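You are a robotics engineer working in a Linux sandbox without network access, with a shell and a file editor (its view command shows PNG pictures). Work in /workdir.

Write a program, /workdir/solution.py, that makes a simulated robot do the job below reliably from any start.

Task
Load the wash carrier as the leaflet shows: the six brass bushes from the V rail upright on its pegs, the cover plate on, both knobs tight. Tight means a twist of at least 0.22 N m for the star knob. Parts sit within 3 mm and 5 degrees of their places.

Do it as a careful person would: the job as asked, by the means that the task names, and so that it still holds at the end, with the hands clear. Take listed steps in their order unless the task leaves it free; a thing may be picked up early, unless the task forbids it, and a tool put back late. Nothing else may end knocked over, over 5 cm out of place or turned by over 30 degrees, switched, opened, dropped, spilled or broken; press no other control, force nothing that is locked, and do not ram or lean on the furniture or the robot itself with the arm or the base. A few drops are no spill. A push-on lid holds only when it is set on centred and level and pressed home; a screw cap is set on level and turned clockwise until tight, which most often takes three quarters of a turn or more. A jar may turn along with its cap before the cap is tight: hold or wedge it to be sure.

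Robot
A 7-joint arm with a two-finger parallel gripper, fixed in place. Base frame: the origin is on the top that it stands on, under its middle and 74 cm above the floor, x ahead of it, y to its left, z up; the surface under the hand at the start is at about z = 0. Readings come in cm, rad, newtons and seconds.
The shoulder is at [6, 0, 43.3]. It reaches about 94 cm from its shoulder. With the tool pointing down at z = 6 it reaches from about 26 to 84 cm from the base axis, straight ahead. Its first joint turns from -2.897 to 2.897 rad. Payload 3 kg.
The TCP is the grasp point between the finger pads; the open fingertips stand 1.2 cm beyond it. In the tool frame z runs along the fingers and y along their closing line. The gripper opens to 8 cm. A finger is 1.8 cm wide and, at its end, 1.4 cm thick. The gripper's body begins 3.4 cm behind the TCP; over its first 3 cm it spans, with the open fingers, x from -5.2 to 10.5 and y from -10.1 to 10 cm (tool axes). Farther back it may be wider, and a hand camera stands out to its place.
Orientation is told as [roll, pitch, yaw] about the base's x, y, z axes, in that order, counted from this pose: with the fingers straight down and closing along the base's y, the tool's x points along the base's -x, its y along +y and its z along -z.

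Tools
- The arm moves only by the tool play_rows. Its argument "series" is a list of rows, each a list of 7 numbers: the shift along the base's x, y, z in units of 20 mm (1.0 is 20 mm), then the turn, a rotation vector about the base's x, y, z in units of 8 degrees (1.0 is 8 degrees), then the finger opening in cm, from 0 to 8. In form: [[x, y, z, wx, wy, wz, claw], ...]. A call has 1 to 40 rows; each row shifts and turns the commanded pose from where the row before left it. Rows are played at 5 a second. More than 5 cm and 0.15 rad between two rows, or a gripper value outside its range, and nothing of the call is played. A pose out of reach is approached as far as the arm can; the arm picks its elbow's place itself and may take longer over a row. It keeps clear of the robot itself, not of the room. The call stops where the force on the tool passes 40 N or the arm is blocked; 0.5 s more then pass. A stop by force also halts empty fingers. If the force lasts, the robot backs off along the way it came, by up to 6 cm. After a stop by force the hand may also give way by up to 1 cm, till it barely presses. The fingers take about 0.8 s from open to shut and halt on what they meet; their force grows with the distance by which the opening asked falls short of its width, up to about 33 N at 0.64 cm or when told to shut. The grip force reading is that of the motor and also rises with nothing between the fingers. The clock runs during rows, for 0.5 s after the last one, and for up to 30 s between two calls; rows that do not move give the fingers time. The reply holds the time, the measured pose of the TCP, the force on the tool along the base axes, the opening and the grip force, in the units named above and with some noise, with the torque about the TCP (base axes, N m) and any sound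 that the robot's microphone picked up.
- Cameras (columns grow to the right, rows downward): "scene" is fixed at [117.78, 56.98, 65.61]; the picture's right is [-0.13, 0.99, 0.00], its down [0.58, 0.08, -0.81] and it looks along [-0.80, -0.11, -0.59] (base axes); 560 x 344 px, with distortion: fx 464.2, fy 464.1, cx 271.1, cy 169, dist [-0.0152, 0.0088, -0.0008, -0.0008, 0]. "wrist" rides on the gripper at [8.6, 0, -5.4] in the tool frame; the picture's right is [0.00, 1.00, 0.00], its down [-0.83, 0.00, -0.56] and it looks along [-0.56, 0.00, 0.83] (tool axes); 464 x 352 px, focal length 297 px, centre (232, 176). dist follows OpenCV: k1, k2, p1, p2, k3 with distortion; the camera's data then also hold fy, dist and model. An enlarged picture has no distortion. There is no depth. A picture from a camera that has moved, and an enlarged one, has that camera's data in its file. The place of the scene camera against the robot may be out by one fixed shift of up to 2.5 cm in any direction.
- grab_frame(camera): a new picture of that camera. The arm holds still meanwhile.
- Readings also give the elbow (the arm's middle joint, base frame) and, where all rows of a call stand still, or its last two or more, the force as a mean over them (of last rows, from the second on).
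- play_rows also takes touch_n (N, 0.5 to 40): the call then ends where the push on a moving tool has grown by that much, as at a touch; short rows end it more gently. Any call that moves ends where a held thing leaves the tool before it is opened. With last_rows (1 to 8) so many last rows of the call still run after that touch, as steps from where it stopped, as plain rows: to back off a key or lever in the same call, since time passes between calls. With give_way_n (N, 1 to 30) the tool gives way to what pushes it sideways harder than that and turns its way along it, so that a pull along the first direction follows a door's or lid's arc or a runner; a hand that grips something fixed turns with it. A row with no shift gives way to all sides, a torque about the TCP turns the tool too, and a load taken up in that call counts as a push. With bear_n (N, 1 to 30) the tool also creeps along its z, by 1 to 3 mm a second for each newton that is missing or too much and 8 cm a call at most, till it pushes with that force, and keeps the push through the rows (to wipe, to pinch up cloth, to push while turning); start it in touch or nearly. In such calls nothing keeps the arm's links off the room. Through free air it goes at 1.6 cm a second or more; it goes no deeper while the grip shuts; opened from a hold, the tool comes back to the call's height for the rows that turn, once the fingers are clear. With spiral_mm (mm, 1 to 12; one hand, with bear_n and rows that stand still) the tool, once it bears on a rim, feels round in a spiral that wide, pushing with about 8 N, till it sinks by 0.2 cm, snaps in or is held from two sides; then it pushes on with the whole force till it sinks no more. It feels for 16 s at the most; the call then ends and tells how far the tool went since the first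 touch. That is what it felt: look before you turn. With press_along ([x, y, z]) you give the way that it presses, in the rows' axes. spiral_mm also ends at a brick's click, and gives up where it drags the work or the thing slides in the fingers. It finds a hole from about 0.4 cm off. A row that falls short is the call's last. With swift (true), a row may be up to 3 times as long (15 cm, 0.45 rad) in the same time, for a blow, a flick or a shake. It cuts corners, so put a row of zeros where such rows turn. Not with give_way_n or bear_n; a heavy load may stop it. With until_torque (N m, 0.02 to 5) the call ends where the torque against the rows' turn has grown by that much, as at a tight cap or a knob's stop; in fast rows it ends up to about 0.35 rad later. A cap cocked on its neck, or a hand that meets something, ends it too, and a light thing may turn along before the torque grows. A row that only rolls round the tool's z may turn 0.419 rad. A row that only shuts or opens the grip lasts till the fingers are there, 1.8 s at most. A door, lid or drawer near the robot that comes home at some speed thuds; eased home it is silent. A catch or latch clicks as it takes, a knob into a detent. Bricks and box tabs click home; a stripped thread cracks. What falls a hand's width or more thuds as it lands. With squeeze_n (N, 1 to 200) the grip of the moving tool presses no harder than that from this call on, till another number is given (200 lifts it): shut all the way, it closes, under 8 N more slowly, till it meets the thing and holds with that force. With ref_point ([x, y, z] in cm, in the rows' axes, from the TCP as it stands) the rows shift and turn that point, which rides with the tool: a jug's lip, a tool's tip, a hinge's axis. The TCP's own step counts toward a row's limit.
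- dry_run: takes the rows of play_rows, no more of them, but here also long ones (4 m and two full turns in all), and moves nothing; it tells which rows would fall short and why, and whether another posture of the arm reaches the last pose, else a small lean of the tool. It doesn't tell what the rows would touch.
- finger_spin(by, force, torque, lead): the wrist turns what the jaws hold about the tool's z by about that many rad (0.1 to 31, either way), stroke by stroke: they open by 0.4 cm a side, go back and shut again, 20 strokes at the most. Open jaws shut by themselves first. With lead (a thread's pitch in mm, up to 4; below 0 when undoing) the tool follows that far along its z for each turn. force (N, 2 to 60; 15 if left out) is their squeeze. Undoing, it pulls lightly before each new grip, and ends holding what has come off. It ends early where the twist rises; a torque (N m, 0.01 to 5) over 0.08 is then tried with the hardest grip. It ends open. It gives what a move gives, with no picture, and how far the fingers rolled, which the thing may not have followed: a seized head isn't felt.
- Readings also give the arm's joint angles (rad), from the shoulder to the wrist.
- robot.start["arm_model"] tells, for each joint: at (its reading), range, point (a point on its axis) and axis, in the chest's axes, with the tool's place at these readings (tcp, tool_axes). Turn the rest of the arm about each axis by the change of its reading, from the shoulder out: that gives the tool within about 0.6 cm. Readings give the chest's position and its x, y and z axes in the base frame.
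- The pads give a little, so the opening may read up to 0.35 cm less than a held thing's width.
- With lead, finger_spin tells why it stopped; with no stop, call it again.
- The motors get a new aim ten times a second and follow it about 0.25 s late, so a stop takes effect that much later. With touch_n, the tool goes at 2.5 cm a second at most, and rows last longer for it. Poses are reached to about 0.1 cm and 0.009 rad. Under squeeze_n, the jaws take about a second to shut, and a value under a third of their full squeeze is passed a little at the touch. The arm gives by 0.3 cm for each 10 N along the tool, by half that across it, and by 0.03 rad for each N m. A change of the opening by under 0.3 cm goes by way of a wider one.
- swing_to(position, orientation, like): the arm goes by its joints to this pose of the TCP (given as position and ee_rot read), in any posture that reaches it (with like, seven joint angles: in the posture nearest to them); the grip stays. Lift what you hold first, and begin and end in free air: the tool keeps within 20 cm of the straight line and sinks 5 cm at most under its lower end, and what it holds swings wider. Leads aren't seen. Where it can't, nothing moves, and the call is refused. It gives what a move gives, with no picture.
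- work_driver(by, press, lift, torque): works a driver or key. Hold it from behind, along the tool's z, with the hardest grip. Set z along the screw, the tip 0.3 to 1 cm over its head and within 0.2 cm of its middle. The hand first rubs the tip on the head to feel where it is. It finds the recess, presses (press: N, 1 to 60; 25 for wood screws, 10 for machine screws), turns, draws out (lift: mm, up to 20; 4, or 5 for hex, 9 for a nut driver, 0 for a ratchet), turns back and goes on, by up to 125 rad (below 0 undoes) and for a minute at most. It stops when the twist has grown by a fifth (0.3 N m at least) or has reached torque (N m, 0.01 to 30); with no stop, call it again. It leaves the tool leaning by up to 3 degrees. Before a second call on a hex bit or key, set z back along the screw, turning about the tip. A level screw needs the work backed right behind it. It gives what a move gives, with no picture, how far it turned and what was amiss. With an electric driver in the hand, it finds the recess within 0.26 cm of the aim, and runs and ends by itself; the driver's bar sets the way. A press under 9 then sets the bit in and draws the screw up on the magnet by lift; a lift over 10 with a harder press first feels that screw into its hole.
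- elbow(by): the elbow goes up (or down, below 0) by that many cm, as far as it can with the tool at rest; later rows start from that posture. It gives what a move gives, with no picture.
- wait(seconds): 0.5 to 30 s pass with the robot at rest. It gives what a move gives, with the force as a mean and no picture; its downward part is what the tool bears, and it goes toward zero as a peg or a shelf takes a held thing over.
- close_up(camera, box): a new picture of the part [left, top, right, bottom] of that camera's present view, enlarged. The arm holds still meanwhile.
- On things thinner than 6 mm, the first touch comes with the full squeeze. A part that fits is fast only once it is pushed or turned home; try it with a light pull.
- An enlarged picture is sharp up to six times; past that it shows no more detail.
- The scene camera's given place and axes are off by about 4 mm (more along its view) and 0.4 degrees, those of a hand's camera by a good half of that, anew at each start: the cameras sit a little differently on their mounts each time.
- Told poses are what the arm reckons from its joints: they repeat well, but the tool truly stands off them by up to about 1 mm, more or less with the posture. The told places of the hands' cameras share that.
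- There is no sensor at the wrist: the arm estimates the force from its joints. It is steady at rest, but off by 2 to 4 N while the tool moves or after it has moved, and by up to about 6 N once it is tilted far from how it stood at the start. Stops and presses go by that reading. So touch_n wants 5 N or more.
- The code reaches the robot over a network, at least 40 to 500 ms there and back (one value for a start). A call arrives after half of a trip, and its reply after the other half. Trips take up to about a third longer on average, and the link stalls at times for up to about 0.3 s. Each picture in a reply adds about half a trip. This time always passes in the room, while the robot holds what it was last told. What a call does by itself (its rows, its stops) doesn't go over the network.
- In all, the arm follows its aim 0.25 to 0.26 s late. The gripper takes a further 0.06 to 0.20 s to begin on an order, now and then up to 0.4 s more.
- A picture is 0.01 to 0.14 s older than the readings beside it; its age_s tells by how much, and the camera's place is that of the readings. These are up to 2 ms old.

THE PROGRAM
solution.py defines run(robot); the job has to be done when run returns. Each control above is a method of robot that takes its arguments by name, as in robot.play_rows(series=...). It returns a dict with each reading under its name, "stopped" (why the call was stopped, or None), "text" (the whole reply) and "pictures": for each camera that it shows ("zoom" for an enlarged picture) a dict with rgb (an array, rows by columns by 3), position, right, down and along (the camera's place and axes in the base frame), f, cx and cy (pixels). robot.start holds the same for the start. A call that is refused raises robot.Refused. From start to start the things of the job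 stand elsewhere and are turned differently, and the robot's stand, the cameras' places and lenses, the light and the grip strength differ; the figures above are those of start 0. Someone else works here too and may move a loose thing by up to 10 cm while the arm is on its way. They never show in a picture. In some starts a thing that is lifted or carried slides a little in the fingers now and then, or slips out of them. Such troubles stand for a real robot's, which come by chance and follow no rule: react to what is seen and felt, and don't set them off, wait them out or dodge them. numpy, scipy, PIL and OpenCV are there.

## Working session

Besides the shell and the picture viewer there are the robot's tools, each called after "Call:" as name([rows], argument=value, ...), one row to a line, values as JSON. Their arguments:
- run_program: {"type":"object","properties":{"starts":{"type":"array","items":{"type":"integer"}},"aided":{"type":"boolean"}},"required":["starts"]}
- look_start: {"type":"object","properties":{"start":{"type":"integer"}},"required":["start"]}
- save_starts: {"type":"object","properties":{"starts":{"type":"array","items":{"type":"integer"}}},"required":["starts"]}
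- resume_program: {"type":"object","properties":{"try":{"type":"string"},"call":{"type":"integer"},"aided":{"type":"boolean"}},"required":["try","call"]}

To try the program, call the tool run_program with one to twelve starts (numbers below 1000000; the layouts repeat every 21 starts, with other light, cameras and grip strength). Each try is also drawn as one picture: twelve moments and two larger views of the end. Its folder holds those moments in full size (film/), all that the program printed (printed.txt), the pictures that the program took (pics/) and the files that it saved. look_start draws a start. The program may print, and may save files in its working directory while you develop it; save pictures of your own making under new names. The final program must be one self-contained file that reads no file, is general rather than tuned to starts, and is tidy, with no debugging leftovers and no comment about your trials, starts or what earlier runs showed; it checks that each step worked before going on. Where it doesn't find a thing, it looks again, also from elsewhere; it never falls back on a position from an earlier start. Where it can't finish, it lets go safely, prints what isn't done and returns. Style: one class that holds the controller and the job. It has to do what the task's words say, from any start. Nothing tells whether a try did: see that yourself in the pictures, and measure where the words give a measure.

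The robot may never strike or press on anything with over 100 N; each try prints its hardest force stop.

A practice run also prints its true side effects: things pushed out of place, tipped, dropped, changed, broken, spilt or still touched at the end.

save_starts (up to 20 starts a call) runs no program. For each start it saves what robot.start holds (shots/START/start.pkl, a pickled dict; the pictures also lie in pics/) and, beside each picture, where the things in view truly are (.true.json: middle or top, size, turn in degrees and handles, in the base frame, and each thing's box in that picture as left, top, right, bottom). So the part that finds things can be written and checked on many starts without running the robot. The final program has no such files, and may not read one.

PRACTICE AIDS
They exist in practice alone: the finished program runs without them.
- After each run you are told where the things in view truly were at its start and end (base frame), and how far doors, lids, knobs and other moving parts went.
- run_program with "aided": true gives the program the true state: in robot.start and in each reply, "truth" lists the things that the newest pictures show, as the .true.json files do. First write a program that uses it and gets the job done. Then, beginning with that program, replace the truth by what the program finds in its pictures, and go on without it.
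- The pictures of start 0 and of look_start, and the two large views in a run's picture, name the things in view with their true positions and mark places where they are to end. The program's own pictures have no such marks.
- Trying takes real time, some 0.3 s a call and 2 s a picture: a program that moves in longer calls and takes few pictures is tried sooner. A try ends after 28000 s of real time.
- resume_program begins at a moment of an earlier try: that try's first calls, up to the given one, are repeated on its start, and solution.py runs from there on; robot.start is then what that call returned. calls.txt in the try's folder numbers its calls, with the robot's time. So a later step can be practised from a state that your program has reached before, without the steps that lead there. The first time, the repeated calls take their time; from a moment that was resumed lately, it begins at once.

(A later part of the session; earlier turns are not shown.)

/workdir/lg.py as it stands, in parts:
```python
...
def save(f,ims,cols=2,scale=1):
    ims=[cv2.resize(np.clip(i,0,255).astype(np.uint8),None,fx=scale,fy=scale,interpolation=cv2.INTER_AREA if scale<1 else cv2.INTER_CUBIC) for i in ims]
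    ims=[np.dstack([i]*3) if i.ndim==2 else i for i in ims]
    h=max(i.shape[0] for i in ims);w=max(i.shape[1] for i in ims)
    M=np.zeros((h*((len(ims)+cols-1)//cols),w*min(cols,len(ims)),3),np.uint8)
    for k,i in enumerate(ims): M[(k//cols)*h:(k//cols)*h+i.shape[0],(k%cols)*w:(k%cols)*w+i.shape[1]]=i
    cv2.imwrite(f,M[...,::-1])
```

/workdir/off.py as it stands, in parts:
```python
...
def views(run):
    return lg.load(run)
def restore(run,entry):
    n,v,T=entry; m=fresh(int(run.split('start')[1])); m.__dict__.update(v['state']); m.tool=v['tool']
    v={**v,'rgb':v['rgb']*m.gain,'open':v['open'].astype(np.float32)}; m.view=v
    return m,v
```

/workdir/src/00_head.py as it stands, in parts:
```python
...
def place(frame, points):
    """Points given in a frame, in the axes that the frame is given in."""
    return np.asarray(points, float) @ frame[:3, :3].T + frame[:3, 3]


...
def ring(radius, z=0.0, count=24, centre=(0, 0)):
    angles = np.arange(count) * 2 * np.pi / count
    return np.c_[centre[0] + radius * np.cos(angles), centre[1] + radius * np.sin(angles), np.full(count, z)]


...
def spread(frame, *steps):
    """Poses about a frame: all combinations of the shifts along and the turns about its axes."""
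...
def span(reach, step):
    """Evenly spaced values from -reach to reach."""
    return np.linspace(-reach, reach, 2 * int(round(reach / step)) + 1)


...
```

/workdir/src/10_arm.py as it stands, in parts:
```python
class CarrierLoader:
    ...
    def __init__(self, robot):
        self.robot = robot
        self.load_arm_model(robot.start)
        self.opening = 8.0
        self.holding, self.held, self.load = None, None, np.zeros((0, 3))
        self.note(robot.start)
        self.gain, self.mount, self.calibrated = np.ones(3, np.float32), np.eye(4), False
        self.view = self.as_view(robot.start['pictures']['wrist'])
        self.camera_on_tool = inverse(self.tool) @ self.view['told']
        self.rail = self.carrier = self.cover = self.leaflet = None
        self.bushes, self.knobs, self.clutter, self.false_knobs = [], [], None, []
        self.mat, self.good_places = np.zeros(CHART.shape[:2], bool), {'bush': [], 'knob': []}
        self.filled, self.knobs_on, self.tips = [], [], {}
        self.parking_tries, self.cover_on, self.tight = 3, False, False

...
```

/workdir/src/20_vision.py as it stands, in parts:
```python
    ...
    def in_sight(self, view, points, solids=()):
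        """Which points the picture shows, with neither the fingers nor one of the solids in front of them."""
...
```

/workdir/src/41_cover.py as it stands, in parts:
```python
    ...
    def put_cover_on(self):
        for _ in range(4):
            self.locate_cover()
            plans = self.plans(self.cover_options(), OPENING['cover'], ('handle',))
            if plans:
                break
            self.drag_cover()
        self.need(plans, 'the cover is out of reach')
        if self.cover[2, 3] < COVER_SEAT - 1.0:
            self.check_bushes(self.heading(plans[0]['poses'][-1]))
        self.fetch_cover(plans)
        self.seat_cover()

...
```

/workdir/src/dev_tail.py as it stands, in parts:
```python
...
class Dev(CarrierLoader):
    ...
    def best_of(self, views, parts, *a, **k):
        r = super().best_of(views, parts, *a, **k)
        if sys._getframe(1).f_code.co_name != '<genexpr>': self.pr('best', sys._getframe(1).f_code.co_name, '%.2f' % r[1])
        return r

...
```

View /workdir/tmp/s.png

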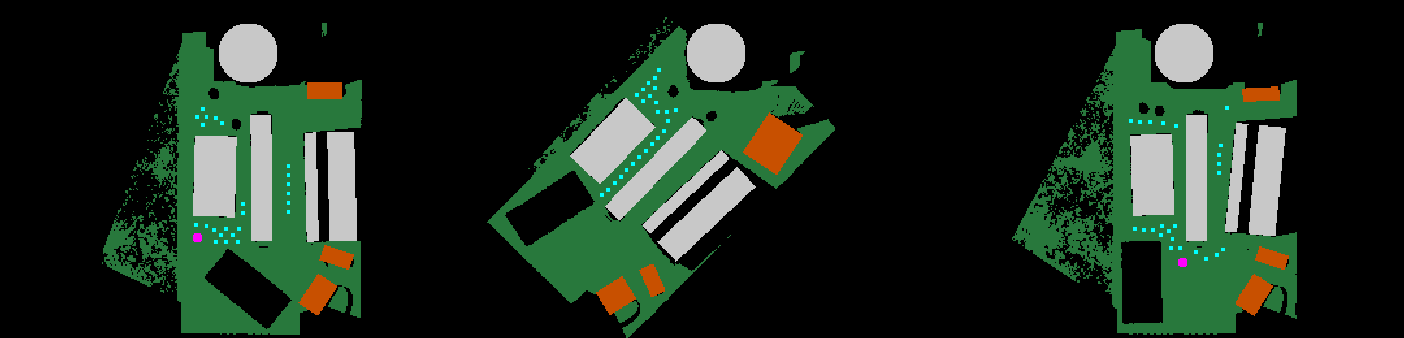

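```bash
cd /workdir && f=runs/025_start33/log.txt; n=$(grep -n "== .* let_go" $f | sed -n 1p | cut -d: -f1); sed -n "$n,$((n+40))p" $f | grep -i "knob" | cut -c1-200 | head; for s in 23 24 33 37 39; do echo "--- $s"; grep "knob on stud" runs/025_start$s/log.txt | awk '{printf "%s:%s/%s ", $4, $(NF>0? 0:0)?"":"", ""} END {print ""}' >/dev/null; grep "knob on stud\|finge " runs/025_start$s/log.txt | sed -E 's/.*knob on stud ([01]).*gap (-?[0-9.]+) true \[.*, ([0-9.]+)\] (-?[0-9]+).0 [0-9]+ cover.*, ([0-9.]+)\] .* ([0-9]+)$/\1:\2(\3,\4)/; s/^[0-9]+ [0-9]+s finge.*twist.*/T/; s/^[0-9]+ [0-9]+s finge.*/-/' | tr '\n' ' '; echo; done
```

```text
== 240 put_knob_on (0,)
241 422s swing look_from<locate_knob  p [34.5, -1.98, 17.4] r [-0.4  27.33 -0.4 ] f [-0.6, 1.4, 0.5] gap 1.5 0.1 
    best recognise_knob 0.87
    fit recognise_knob 0.96 [29.72 -2.05  0.  ] -31.91 by [-0.02  0.07  0.  ]
    plans knob_plans 264 26 0.9s cost 4.4 room 1.4 [ 0.48  0.3  -0.84  2.81 -2.1  -0.26  0.24]
245 429s swing pick_knob<put_knob_on  p [29.74, -2.08, 15.11] r [-0.17 -0.11 88.06] f [-1.1, 1.6, -0.6] gap 5.64 0.0 
247 433s play_ pick_knob<put_knob_on {'touch_n': 20} p [29.74, -2.04, 6.03] r [ 0.11  0.11 88.12] f [-2.1, 0.5, -0.2] gap 5.64 0.0 
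    best recognise_knob 0.89
    fit recognise_knob 0.97 [29.71 -1.97  0.  ] -31.95 by [ 0.03 -0.09  0.  ]
249 436s play_ close_on_knob<pick_knob {'touch_n': 13.0} p [29.71, -1.95, 2.11] r [ 0.11  0.11 88.18] f [-1.8, 2.1, -0.3] gap 5.64 0.1 
--- 23
0:0.80(10.6,156) - 0:0.51(10.3,73) - 0:0.18(10.0,-9) - 0:0.07(9.9,63) 1:0.72(10.6,36) - 1:0.45(10.3,-46) - 1:0.16(10.0,-128) - 1:0.08(9.9,7) 1:0.09(9.9,7) - 1:-0.00(9.8,97) T 1:-0.07(9.8,-43) T 1:-0.08(9.8,-54) T 1:-0.06(9.8,-57) 0:0.09(9.9,63) T 0:0.03(9.8,158) T 0:0.03(9.8,156) 1:-0.03(9.8,-57) T 1:-0.03(9.8,-57) 0:0.02(9.8,156) T 0:0.02(9.8,158) 
--- 24
0:0.78(10.6,70) - 0:0.49(10.3,-13) - 0:0.23(10.0,-93) - 0:0.07(9.8,-176) 1:0.71(10.6,-179) - 1:0.44(10.3,99) - 1:0.16(10.0,18) - 1:0.10(9.9,141) 1:0.08(9.9,141) - 1:-0.02(9.8,-130) T 1:-0.04(9.8,133) T 1:-0.06(9.8,131) 0:0.08(9.8,-176) T 0:0.04(9.8,43) T 0:0.06(9.8,43) 1:-0.03(9.8,131) T 1:-0.04(9.8,131) 0:0.09(9.8,43) T 0:0.03(9.8,42) 
--- 33
0:0.74(10.6,115) - 0:0.49(10.3,33) - 0:0.17(10.0,-47) - 0:0.07(9.9,64) 1:0.74(10.6,-89) - 1:0.46(10.3,-172) - 1:0.19(10.0,105) - 1:0.05(9.9,134) 1:0.03(9.9,134) - 1:-0.01(9.8,-136) T 1:0.01(9.8,-158) T 1:-0.01(9.8,-160) 0:0.08(9.9,64) - 0:0.01(9.8,158) T 0:-0.00(9.8,124) T 0:-0.02(9.8,117) T 0:-0.02(9.8,119) 1:0.02(9.8,-160) T 1:0.01(9.8,-160) 0:-0.01(9.8,119) T 0:-0.03(9.8,120) 
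--- 37
0:0.77(10.6,37) - 0:0.52(10.3,-46) - 0:0.22(10.0,-130) - 0:0.09(9.9,180) 1:0.76(10.6,-135) - 1:0.49(10.3,143) - 1:0.19(10.0,58) - 1:0.08(9.9,108) 1:0.08(9.9,108) - 1:-0.03(9.8,-163) T 1:-0.07(9.8,175) T 1:-0.07(9.8,175) 0:0.07(9.9,180) T 0:0.02(9.8,16) T 0:0.02(9.8,16) 1:-0.04(9.8,175) T 1:-0.05(9.8,175) 0:0.06(9.8,16) T 0:0.02(9.8,16) 
--- 39
0:0.78(10.6,-99) - 0:0.51(10.3,177) - 0:0.19(10.0,95) - 0:0.06(9.9,149) 1:0.73(10.6,-56) - 1:0.45(10.3,-139) - 1:0.16(10.0,137) - 1:0.08(9.9,-82) 1:0.11(9.9,-82) - 1:-0.02(9.8,8) T 1:-0.06(9.8,-145) T 1:-0.06(9.8,-147) 0:0.08(9.9,149) T 0:0.01(9.8,-96) 1:-0.04(9.8,-147) T 1:-0.04(9.8,-147) 0:0.03(9.8,-96) T 0:-0.04(9.8,-99) 
```

```bash
cd /workdir && cat > tmp/r.py <<'E'
import sys; sys.path.insert(0,'/workdir')
from off import *
import glob
for run in ['025_start%d'%s for s in (21,23,24,26,28,33,37,39)]:
    L=views(run); out={}
    late=[e for e in L if e[1]['state']['calibrated']][0][1]['state']
    for e in L:
        kind=e[0].split()[-1]
        if not any(k in kind for k in ('calibrate','check_bushes','survey')): continue
        m,v=restore(run,e); m.carrier=late['carrier']; m.mount=late['mount']
        T=e[2] or []
        if m.cover_on: continue
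        for peg in range(6):
            seat=m.seat(peg); rim=place(seat,ring(2.4,3.35))
            if m.in_sight(v,rim).mean()<0.9: continue
            full=any('bush' in t['name'] and np.linalg.norm(t['centre']-seat[:3,3])<1 for t in T)
            sc=m.best_of([v],[(m.rim_outline,shine)],spread(seat,span(0.3,0.1),span(0.3,0.1)),0.2)[1]
            out.setdefault((kind.split('<')[-1],full),[]).append(sc)
    print(run,{k:(len(x),round(float(min(x)),2),round(float(max(x)),2)) for k,x in out.items()})
E
python tmp/r.py; python - <<'E'
import sys; sys.path.insert(0,'/workdir')
from off import *
from PIL import Image
import glob
ims=[np.array(Image.open(sorted(glob.glob(f'shots/{i}/pics/*scene*.png'))[0]).convert('RGB').resize((280,172))) for i in range(20)]
lg.save('tmp/s.png',ims,5,1)
E
```

```text
025_start21 {('survey', False): (11, -0.0, 0.2), ('calibrate', False): (22, -0.09, 0.08), ('survey', True): (95, 0.6, 1.0)}
025_start23 {('survey', False): (10, -0.01, 0.03), ('calibrate', False): (24, -0.05, 0.11), ('check_bushes', True): (4, 0.65, 0.97)}
025_start24 {('survey', False): (10, -0.01, 0.05), ('calibrate', False): (24, -0.08, 0.08), ('check_bushes', True): (4, 0.87, 1.0)}
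025_start26 {('survey', False): (12, 0.01, 0.14), ('calibrate', False): (24, -0.11, 0.1), ('check_bushes', True): (4, 0.83, 1.0)}
025_start28 {('survey', False): (30, -0.05, 0.05), ('calibrate', False): (24, -0.12, 0.09), ('survey', True): (30, 0.65, 1.0)}
025_start33 {('survey', False): (8, -0.01, 0.12), ('calibrate', False): (24, -0.09, 0.09), ('check_bushes', True): (4, 0.94, 1.0)}
025_start37 {('survey', False): (5, -0.02, 0.08), ('calibrate', False): (22, -0.12, 0.06), ('check_bushes', True): (2, 0.98, 1.0)}
025_start39 {('survey', False): (10, -0.06, 0.07), ('calibrate', False): (24, -0.04, 0.18), ('check_bushes', True): (5, 0.99, 1.0)}
```

View /workdir/tmp/s.png

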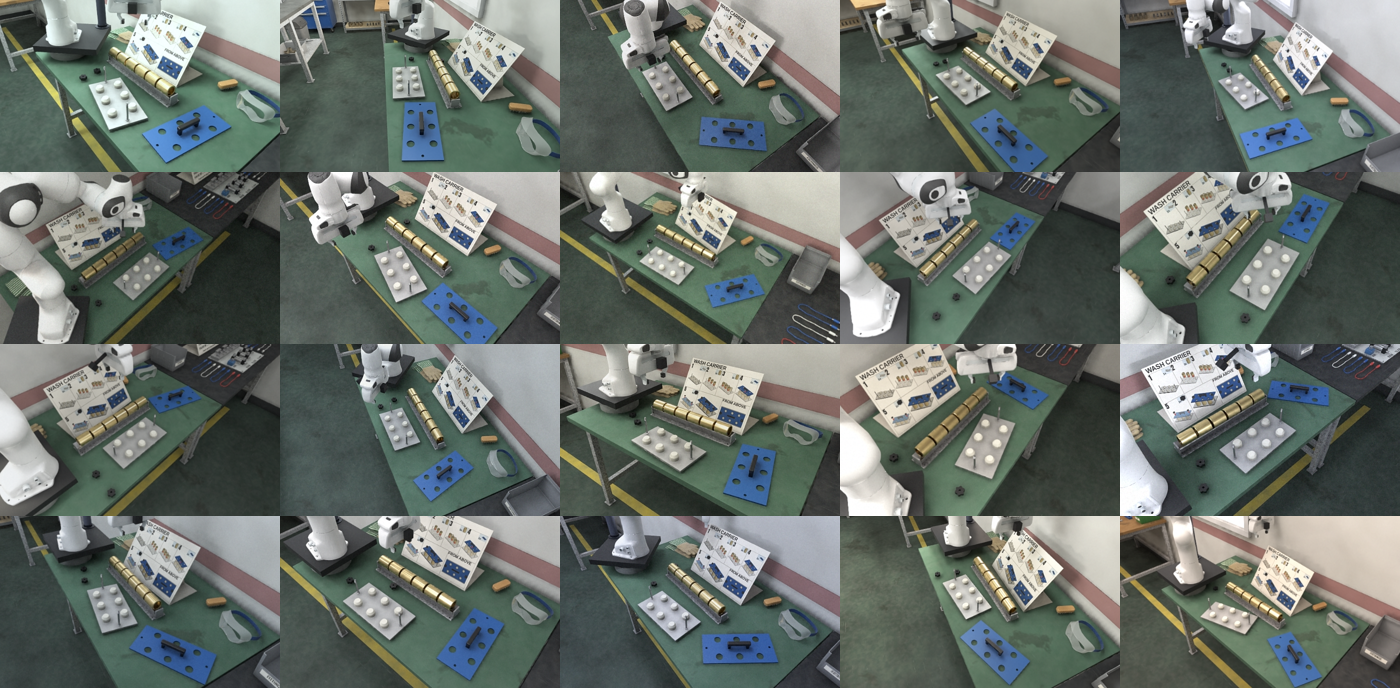

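```bash
cd /workdir && grep -h "find_stud" runs/025_*/log.txt | cut -c1-100 | paste - - | head -20; for s in 23 24 26 33 37 39; do f=runs/025_start$s/log.txt; n=$(grep -n "== .* seat_cover" $f | head -1 | cut -d: -f1); sed -n "$((n+1)),$((n+16))p" $f | grep "held cover\|set_down\|press_home\|fit_cover" | cut -c1-330| sed 's/the commanded pose.*//'; echo; done
```

```text
    best find_stud 0.96	    fit find_stud 0.88 [ 33.66 -12.45  10.3 ] 156.00 by [-0.02  0.02  0.  ]
    best find_stud 0.94	    fit find_stud 0.82 [ 61.23 -13.03  10.3 ] 156.00 by [-0.03  0.02  0.  ]
    best find_stud 0.93	    fit find_stud 0.88 [ 33.18 -12.56  10.3 ] 69.19 by [-0.    0.03  0.  ]
    best find_stud 0.95	    fit find_stud 0.88 [ 60.83 -11.54  10.3 ] 1.66 by [0.01 0.01 0.  ]
    best find_stud 0.93	    fit find_stud 0.85 [ 23.95 -30.22  10.3 ] -88.70 by [ 0.03 -0.03  0.  ]
    best find_stud 0.92	    fit find_stud 0.88 [ 37.42 -13.91  10.3 ] -6.29 by [ 0.03 -0.01  0.  ]
    best find_stud 0.70	    fit find_stud 0.79 [ 64.89 -16.31  10.3 ] -73.79 by [ 0.03 -0.01  0.  ]
    best find_stud 0.79	    fit find_stud 0.82 [30.74 -5.7  10.3 ] -67.38 by [ 0.05 -0.03  0.  ]
    best find_stud 0.69	    fit find_stud 0.79 [58.33 -5.53 10.3 ] -89.88 by [-0.05 -0.04  0.  ]
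    best find_stud 0.60	    best find_stud 0.82
    fit find_stud 0.82 [ 32.97 -12.88  10.3 ] -85.50 by [ 0.02 -0.03  0.  ]	    best find_stud 0.86
    fit find_stud 0.79 [ 60.35 -10.16  10.3 ] 139.50 by [-0.03  0.02  0.  ]	
    held cover True moved [-0.08  0.01  0.11] 0.4 at [ 47.17 -12.65  13.95] 178.4 tilt 0.9 true [47.1, -12.6, 16.2] -1.0 1
234 494s play_ lower<set_down  p [47.6, -12.82, 15.14] r [ -0.11 -23.38 178.88] f [1.0, -0.5, -3.2] gap 1.78 38.6 
235 496s play_ lower<set_down {'touch_n': 13.0} p [47.69, -12.72, 12.68] r [ -0.23 -23.32 178.99] f [1.2, -0.3, -2.8] gap 1.78 39.1 stopped in row 8: the force on the tool changed by as much as was asked; 
    held cover True moved [-0.03  0.02 -0.02] 0.2 at [ 47.46 -12.73   8.66] 178.8 tilt 0.2 true [47.3, -12.7, 10.9] -1.0 0
237 502s play_ press_home<seat_cover {'bear_n': 12, 'spiral_mm': 3, 'press_along': [0, 0, -1]} p [47.7, -12.8, 12.1] r [  0.   -23.32 178.59] f [1.5, -0.2, -3.6] gap 1.78 39.0 stopped in row 2: it sank and bears again, or is held from two sides; 
    held cover True moved [ 0.   -0.03  0.04] 0.1 at [ 47.45 -12.79   8.04] 178.5 tilt 0.2 true [47.3, -12.7, 10.3] -1.0 0
    fit fit_cover 1.00 [ 47.37 -12.82   8.1 ] 178.45 by [ 0.01 -0.05 -0.  ]

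    held cover True moved [-0.   -0.09  0.07] 0.1 at [ 46.81 -12.34  14.11] 2.4 tilt 0.1 true [46.8, -12.3, 16.3] 3.0 0
225 432s play_ lower<set_down  p [47.13, -12.01, 15.06] r [ 0.   34.03  2.58] f [-1.4, -0.6, -2.4] gap 1.79 30.3 
226 435s play_ lower<set_down {'touch_n': 13.0} p [47.11, -12.08, 12.06] r [ 0.   33.98  2.12] f [-0.6, -0.5, 2.7] gap 1.79 30.9 
227 452s play_ press_home<seat_cover {'bear_n': 12, 'spiral_mm': 3, 'press_along': [0, 0, -1]} p [47.16, -12.03, 12.01] r [ 0.52 35.87  0.  ] f [-3.0, -1.8, 6.3] gap 1.84 30.6 
    held cover True moved [-0.01 -0.01 -0.07] 2.6 at [ 46.9  -12.1    8.05] 1.7 tilt 0.3 true [46.9, -12.0, 10.3] 2.0 0
    fit fit_cover 1.00 [ 46.87 -12.16   8.13] 1.72 by [-0.02 -0.01  0.03]

    held cover True moved [0.09 0.   0.02] 0.2 at [ 33.7  -39.71  14.16] -42.7 tilt 0.4 true [33.7, -39.7, 16.4] -43.0 1
203 392s play_ lower<set_down  p [34.14, -39.77, 15.05] r [  0.17  24.18 -43.95] f [0.1, -1.1, -2.6] gap 1.8 40.0 
204 394s play_ lower<set_down {'touch_n': 13.0} p [34.03, -39.89, 12.29] r [ -0.11  24.92 -43.49] f [0.7, -0.6, -2.0] gap 1.8 39.9 stopped in row 8: the force on the tool changed by as much as was asked; 
205 404s play_ press_home<seat_cover {'bear_n': 12, 'spiral_mm': 3, 'press_along': [0, 0, -1]} p [34.15, -39.88, 12.01] r [  0.    24.58 -44.  ] f [0.6, -1.3, 0.7] gap 1.8 40.3 stopped in row 2: it sank and bears again, or is held from two sides; 
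    held cover True moved [ 0.01 -0.02 -0.03] 0.3 at [ 33.97 -39.73   8.12] -43.7 tilt 0.2 true [33.9, -39.8, 10.3] -44.0 0
    fit fit_cover 0.99 [ 33.92 -39.75   8.1 ] -43.70 by [ 0.05 -0.07  0.  ]

    held cover True moved [-0.03 -0.   -0.01] 0.8 at [ 51.16 -14.83  14.06] 173.1 tilt 0.5 true [51.2, -14.8, 16.3] 174.0 0
215 355s play_ lower<set_down  p [51.15, -15.13, 15.13] r [ -0.17   0.   175.21] f [-2.1, 2.0, -3.8] gap 1.79 37.9 
216 358s play_ lower<set_down {'touch_n': 13.0} p [51.21, -15.19, 12.15] r [ -0.4    0.   175.21] f [0.9, 0.8, 2.0] gap 1.79 37.5 
217 375s play_ press_home<seat_cover {'bear_n': 12, 'spiral_mm': 3, 'press_along': [0, 0, -1]} p [51.25, -15.12, 12.06] r [ -0.74  -2.01 173.89] f [-4.9, -0.8, 2.6] gap 1.8 38.0 
    held cover True moved [ 0.08  0.05 -0.04] 2.2 at [ 51.15 -15.1    8.07] 173.9 tilt 0.3 true [51.1, -15.1, 10.3] 175.0 0
    fit fit_cover 0.94 [ 51.1  -15.09   8.09] 173.85 by [-0.02  0.01 -0.01]

    held cover True moved [-0.02 -0.01 -0.02] 0.3 at [44.51 -5.52 14.12] 0.2 tilt 0.2 true [44.5, -5.5, 16.3] -180.0 0
241 465s play_ lower<set_down  p [44.57, -5.55, 15.1] r [ 0.29 11.69  0.29] f [-0.2, -1.2, -3.9] gap 1.8 30.1 
242 467s play_ lower<set_down {'touch_n': 13.0} p [44.66, -5.58, 12.38] r [-0.17 12.49  0.57] f [-1.0, -0.2, -4.0] gap 1.8 30.2 stopped in row 8: the force on the tool changed by as much as was asked; 
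243 475s play_ press_home<seat_cover {'bear_n': 12, 'spiral_mm': 3, 'press_along': [0, 0, -1]} p [44.66, -5.64, 12.08] r [ 0.   11.69  0.11] f [-1.9, 0.8, -3.5] gap 1.8 30.1 stopped in row 2: it sank and bears again, or is held from two sides; 
    held cover True moved [ 0.06  0.04 -0.02] 0.4 at [44.57 -5.61  8.12] 0.1 tilt 0.1 true [44.6, -5.6, 10.3] -180.0 0
    fit fit_cover 1.00 [44.63 -5.62  8.1 ] 0.12 by [ 0.09 -0.07  0.  ]

    held cover True moved [-0.03  0.03  0.12] 1.3 at [ 46.92 -11.28  13.92] -176.6 tilt 0.6 true [46.8, -11.3, 16.2] -175.0 0
225 428s play_ lower<set_down  p [46.87, -11.52, 15.27] r [  -0.4   -11.69 -174.18] f [0.4, -1.8, -2.1] gap 1.77 44.1 
226 430s play_ lower<set_down {'touch_n': 13.0} p [46.74, -11.53, 12.26] r [  -0.29  -12.2  -174.29] f [1.5, -1.9, 2.1] gap 1.77 44.2 
227 447s play_ press_home<seat_cover {'bear_n': 12, 'spiral_mm': 3, 'press_along': [0, 0, -1]} p [46.75, -11.41, 12.19] r [  -0.23  -13.29 -174.12] f [5.6, -4.8, 2.6] gap 1.77 44.1 
    held cover True moved [ 0.06  0.02 -0.09] 1.5 at [ 46.62 -11.45   8.04] -175.3 tilt 0.5 true [46.6, -11.5, 10.3] -174.0 0
    fit fit_cover 0.99 [ 46.59 -11.37   8.1 ] -175.55 by [-0.11  0.12  0.  ]
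```

```bash
cd /workdir && ls && wc -l src/* && cat src/00_head.py
```

```text
build.sh
dev.sh
dev_main.py
fake.py
kin.py
lay.py
lg.py
log.txt
meas.py
mont.py
off.py
old
pics
resume.txt
runs
scn.py
shots
solution.py
src
start0
tmp
   252 src/00_head.py
   359 src/10_arm.py
   297 src/20_vision.py
   252 src/30_find.py
   196 src/40_job.py
   133 src/41_cover.py
   161 src/42_knob.py
    62 src/49_work.py
     4 src/90_run.py
   117 src/dev_tail.py
  1833 total
"""Loads the wash carrier: six bushes upright on its pegs, the cover plate on, both star knobs tight.

Lengths are in cm and angles in rad. A pose is a 4 x 4 matrix in the robot's base frame.
"""
import collections
import contextlib
import copy
import functools
import itertools

import cv2
import numpy as np
from scipy import ndimage
from scipy.optimize import least_squares
from scipy.spatial.transform import Rotation

UP = np.array([0.0, 0.0, 1.0])
TOOL_DOWN = np.diag([-1.0, 1.0, -1.0])
DEG = np.pi / 180

BUSH_RADIUS, BUSH_BORE, BUSH_LENGTH, BUSH_PITCH, BUSH_CHAMFER = 2.72, 2.02, 6.7, 7.6, 0.13
RAIL_AXIS_HEIGHT, RAIL_HALF_LENGTH, WALL_DISTANCE = 5.95, 24.2, 42.0
CARRIER_HALF, CARRIER_TOP = (15.5, 8.0), 1.4
PEGS = np.array([[x, y] for y in (4.3, -4.3) for x in (-8.6, 0.0, 8.6)])
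PEG_TOP, PEG_RADIUS = 3.6, 2.0
STUDS = np.array([[-13.9, 0.0], [13.9, 0.0]])
STUD_TOP, STUD_RADIUS, THREAD_PITCH = 10.3, 0.4, 0.125
COVER_HALF, COVER_THICKNESS, COVER_HOLE = (15.54, 7.335), 0.74, 1.46
COVER_SEAT = CARRIER_TOP + BUSH_LENGTH
KNOB_SEAT = COVER_SEAT + 0.65
HANDLE_HALF, HANDLE_MIDDLE, HANDLE_TOP = (4.8, 0.8), 3.7, 4.4
KNOB_RADIUS, KNOB_HOLE, KNOB_HEIGHT, KNOB_PROFILE = 1.9, 0.41, 2.2, (1.9, 1.68, 1.42, 1.68)
LEAFLET_HALF_WIDTH, LEAFLET_LENGTH, LEAFLET_LEAN = 21.0, 30.6, 30 * DEG

TOUCH, TWIST, LONGEST_STRETCH = 13.0, 0.35, 71.2
WIDTH = {'bush': 5.35, 'cover': 1.6, 'knob': 3.5}
OPENING = {'bush': 7.5, 'cover': 4.5, 'knob': 5.6}
GRIP_HEIGHT = {'bush': BUSH_LENGTH - 1.3, 'cover': HANDLE_MIDDLE, 'knob': 2.1}
BODY = {'bush': (BUSH_RADIUS, -BUSH_LENGTH / 2, BUSH_LENGTH / 2), 'knob': (KNOB_RADIUS, 0.0, KNOB_HEIGHT)}

MAT_COLOUR = np.array([83.0, 110.0, 92.0], np.float32)
CELL = 0.5
CHART = np.stack(np.meshgrid(np.arange(-50, 125, CELL), np.arange(-115, 115, CELL), 0.0, indexing='ij'), -1)[:, :, 0]


def turn(axis, angle):
    """The rotation matrix for an angle about an axis."""
    return Rotation.from_rotvec(unit(axis) * angle).as_matrix()


def unit(vector):
    vector = np.asarray(vector, float)
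    return vector / np.linalg.norm(vector, axis=-1, keepdims=True)


def pose(position=(0, 0, 0), rotation=np.eye(3)):
    result = np.eye(4)
    result[:3, :3], result[:3, 3] = rotation, position
    return result


def flat(x, y, yaw, z=0.0):
    """The pose of something that stands level."""
    return pose((x, y, z), turn(UP, yaw))


def tool_pose(position, heading, lean=0.0, roll=0.0):
    """A tool pose: fingers leaning toward `heading`, the camera behind them, rolled about that direction."""
    return pose(position, turn(UP, heading) @ turn((1, 0, 0), roll) @ turn((0, 1, 0), -lean) @ TOOL_DOWN)


def level(frame, z=0.0):
    """The level pose at a frame's place and heading."""
    return flat(*frame[:2, 3], yaw_of(frame), z)


def lying(x, y, yaw, z):
    """The pose of a bush whose axis, its z, lies level along a heading."""
    return flat(x, y, yaw, z) @ pose(rotation=np.array([[0.0, 0, 1], [1, 0, 0], [0, 1, 0]]))


def shifted(frame, by):
    return pose(frame[:3, 3] + by, frame[:3, :3])


def place(frame, points):
    """Points given in a frame, in the axes that the frame is given in."""
    return np.asarray(points, float) @ frame[:3, :3].T + frame[:3, 3]


def inverse(frame):
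    return pose(-frame[:3, :3].T @ frame[:3, 3], frame[:3, :3].T)


def yaw_of(frame):
    return np.arctan2(frame[1, 0], frame[0, 0])


def wrap(angle, period=2 * np.pi):
    return (angle + period / 2) % period - period / 2


def tilt_of(frame):
    return np.arccos(np.clip(frame[2, 2], -1, 1))


def between(start, end, share):
    """The pose at a share of the straight way between two poses."""
    way = Rotation.from_matrix(end[:3, :3] @ start[:3, :3].T).as_rotvec()
    return pose(start[:3, 3] + share * (end[:3, 3] - start[:3, 3]),
                Rotation.from_rotvec(way * share).as_matrix() @ start[:3, :3])


def apart(start, end):
    """The distance and the angle between two poses."""
    return (np.linalg.norm(end[:3, 3] - start[:3, 3]),
            Rotation.from_matrix(end[:3, :3] @ start[:3, :3].T).magnitude())


def shell(low, high, step=0.7):
    """Points on the surface of a box."""
    axes = [np.linspace(a, b, max(2, int(np.ceil((b - a) / step)) + 1)) for a, b in zip(low, high)]
    grid = np.stack(np.meshgrid(*axes, indexing='ij'), -1).reshape(-1, 3)
    return grid[(np.isclose(grid, low) | np.isclose(grid, high)).any(1)]


def ring(radius, z=0.0, count=24, centre=(0, 0)):
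    angles = np.arange(count) * 2 * np.pi / count
    return np.c_[centre[0] + radius * np.cos(angles), centre[1] + radius * np.sin(angles), np.full(count, z)]


def block(frame, low, high):
    """A box as a solid: its pose, its half sizes and the radius that rounds its outline."""
    low, high = np.array(low, float), np.array(high, float)
    return frame @ pose((low + high) / 2), (high - low) / 2, 0.0


def post(frame, centre, radius, bottom, top):
    """A cylinder along a frame's z as a solid."""
    return frame @ pose((*centre, (bottom + top) / 2)), np.array([0, 0, (top - bottom) / 2]), radius


def corners_of(solid):
    """Points whose convex hull holds a solid."""
    frame, half, radius = solid
    return place(frame, (shell(-half, half, 999)[:, None] + ring(radius * 1.08, 0, 8)).reshape(-1, 3))


def distance_to(solids, points):
    """The distance of each point from the nearest solid; below zero inside one."""
    nearest = np.full(points.shape[:-1], 99.0, np.float32)
    points = points.astype(np.float32)
    for frame, half, radius in solids:
        frame = frame.astype(np.float32)
        beyond = np.abs((points - frame[:3, 3]) @ frame[:3, :3]) - half.astype(np.float32)
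        x, y, z = beyond[..., 0], beyond[..., 1], beyond[..., 2]
        side = np.hypot(np.maximum(x, 0), np.maximum(y, 0)) + np.minimum(np.maximum(x, y), 0) - np.float32(radius)
        nearest = np.minimum(nearest, np.hypot(np.maximum(side, 0), np.maximum(z, 0))
                             + np.minimum(np.maximum(side, z), 0))
    return nearest


def circle_edge(radius, z, centre=(0, 0), count=32, hole=False):
    """Edge points round a circle; each row holds a point, the edge's direction and the way out of the material."""
    outward = ring(1.0, 0.0, count)
    return np.c_[ring(radius, z, count, centre), np.cross(UP, outward), -outward if hole else outward]


def polygon_edge(corners, z, step, trim):
    """Edge points along a polygon whose corners run anticlockwise."""
    corners = np.c_[corners, np.full(len(corners), z)]
    rows = []
    for a, b in zip(corners, np.roll(corners, -1, 0)):
        along = unit(b - a)
        points = np.linspace(a + trim * along, b - trim * along, max(2, int(np.linalg.norm(b - a) / step)))
        rows.append(np.c_[points, np.tile(np.r_[along, np.cross(along, UP)], (len(points), 1))])
    return np.vstack(rows)


def rectangle(half):
    return np.array([[-1, -1], [1, -1], [1, 1], [-1, 1]]) * half


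def nudge(values):
    """The small motion for a shift and a rotation vector."""
    return pose(values[:3], Rotation.from_rotvec(values[3:6]).as_matrix())


def spread(frame, *steps):
    """Poses about a frame: all combinations of the shifts along and the turns about its axes."""
    steps = steps + ((0.0,),) * (6 - len(steps))
    values = np.stack(np.meshgrid(*steps, indexing='ij'), -1).reshape(-1, 6)
    motions = np.tile(np.eye(4), (len(values), 1, 1))
    motions[:, :3, :3], motions[:, :3, 3] = Rotation.from_rotvec(values[:, 3:]).as_matrix(), values[:, :3]
    return frame @ motions


def span(reach, step):
    """Evenly spaced values from -reach to reach."""
    return np.linspace(-reach, reach, 2 * int(round(reach / step)) + 1)


def ramp(values, low, high):
    return np.clip((values - low) / (high - low), 0, 1)


def whiteness(rgb):
    return np.minimum(rgb[..., 0], rgb[..., 2])


def blueness(rgb):
    return rgb[..., 2] - rgb[..., 0]


def redness(rgb):
    return rgb[..., 0]


def goldness(rgb):
    return 1.5 * rgb[..., 0] - rgb[..., 2]


def shine(rgb):
    return 2 * rgb[..., 0] - rgb[..., 2]


def darkness(rgb):
    return -3 * rgb[..., 1]


def greenness(rgb):
    return (rgb[..., 1] - (rgb[..., 0] + rgb[..., 2]) / 2) / (rgb[..., 1] + 10)


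def colour_classes(rgb):
    """For each kind of surface, how much each pixel looks like it, from 0 to 1."""
    rgb = cv2.GaussianBlur(rgb, (0, 0), 0.8)
    red, green, blue = np.moveaxis(rgb, 2, 0)
    tint, greenish = (red - blue) / (np.maximum(red, blue) + 10), ramp(greenness(rgb), 0.07, 0.13)
    neutral = ramp(np.abs(tint), 0.24, 0.16)
    return {'mat': greenish * ramp(np.abs(tint + 0.09), 0.25, 0.17) * ramp(green, 45, 65),
            'white': (1 - greenish) * neutral * ramp(whiteness(rgb), 105, 130),
            'dark': (1 - greenish) * neutral * ramp(green, 135, 115),
            'blue': ramp(-tint, 0.28, 0.4) * ramp(blue, 60, 90),
            'brass': ramp(tint, 0.06, 0.16) * ramp(red, 85, 115) * ramp(red - green, -25, -10)}


SURFACE = {'cover': shell((*np.negative(COVER_HALF), 0), (*COVER_HALF, COVER_THICKNESS), 1.5),
           **{name: np.vstack([ring(radius, z, 12) for z in np.linspace(bottom, top, 4)])
              for name, (radius, bottom, top) in BODY.items()}}
```

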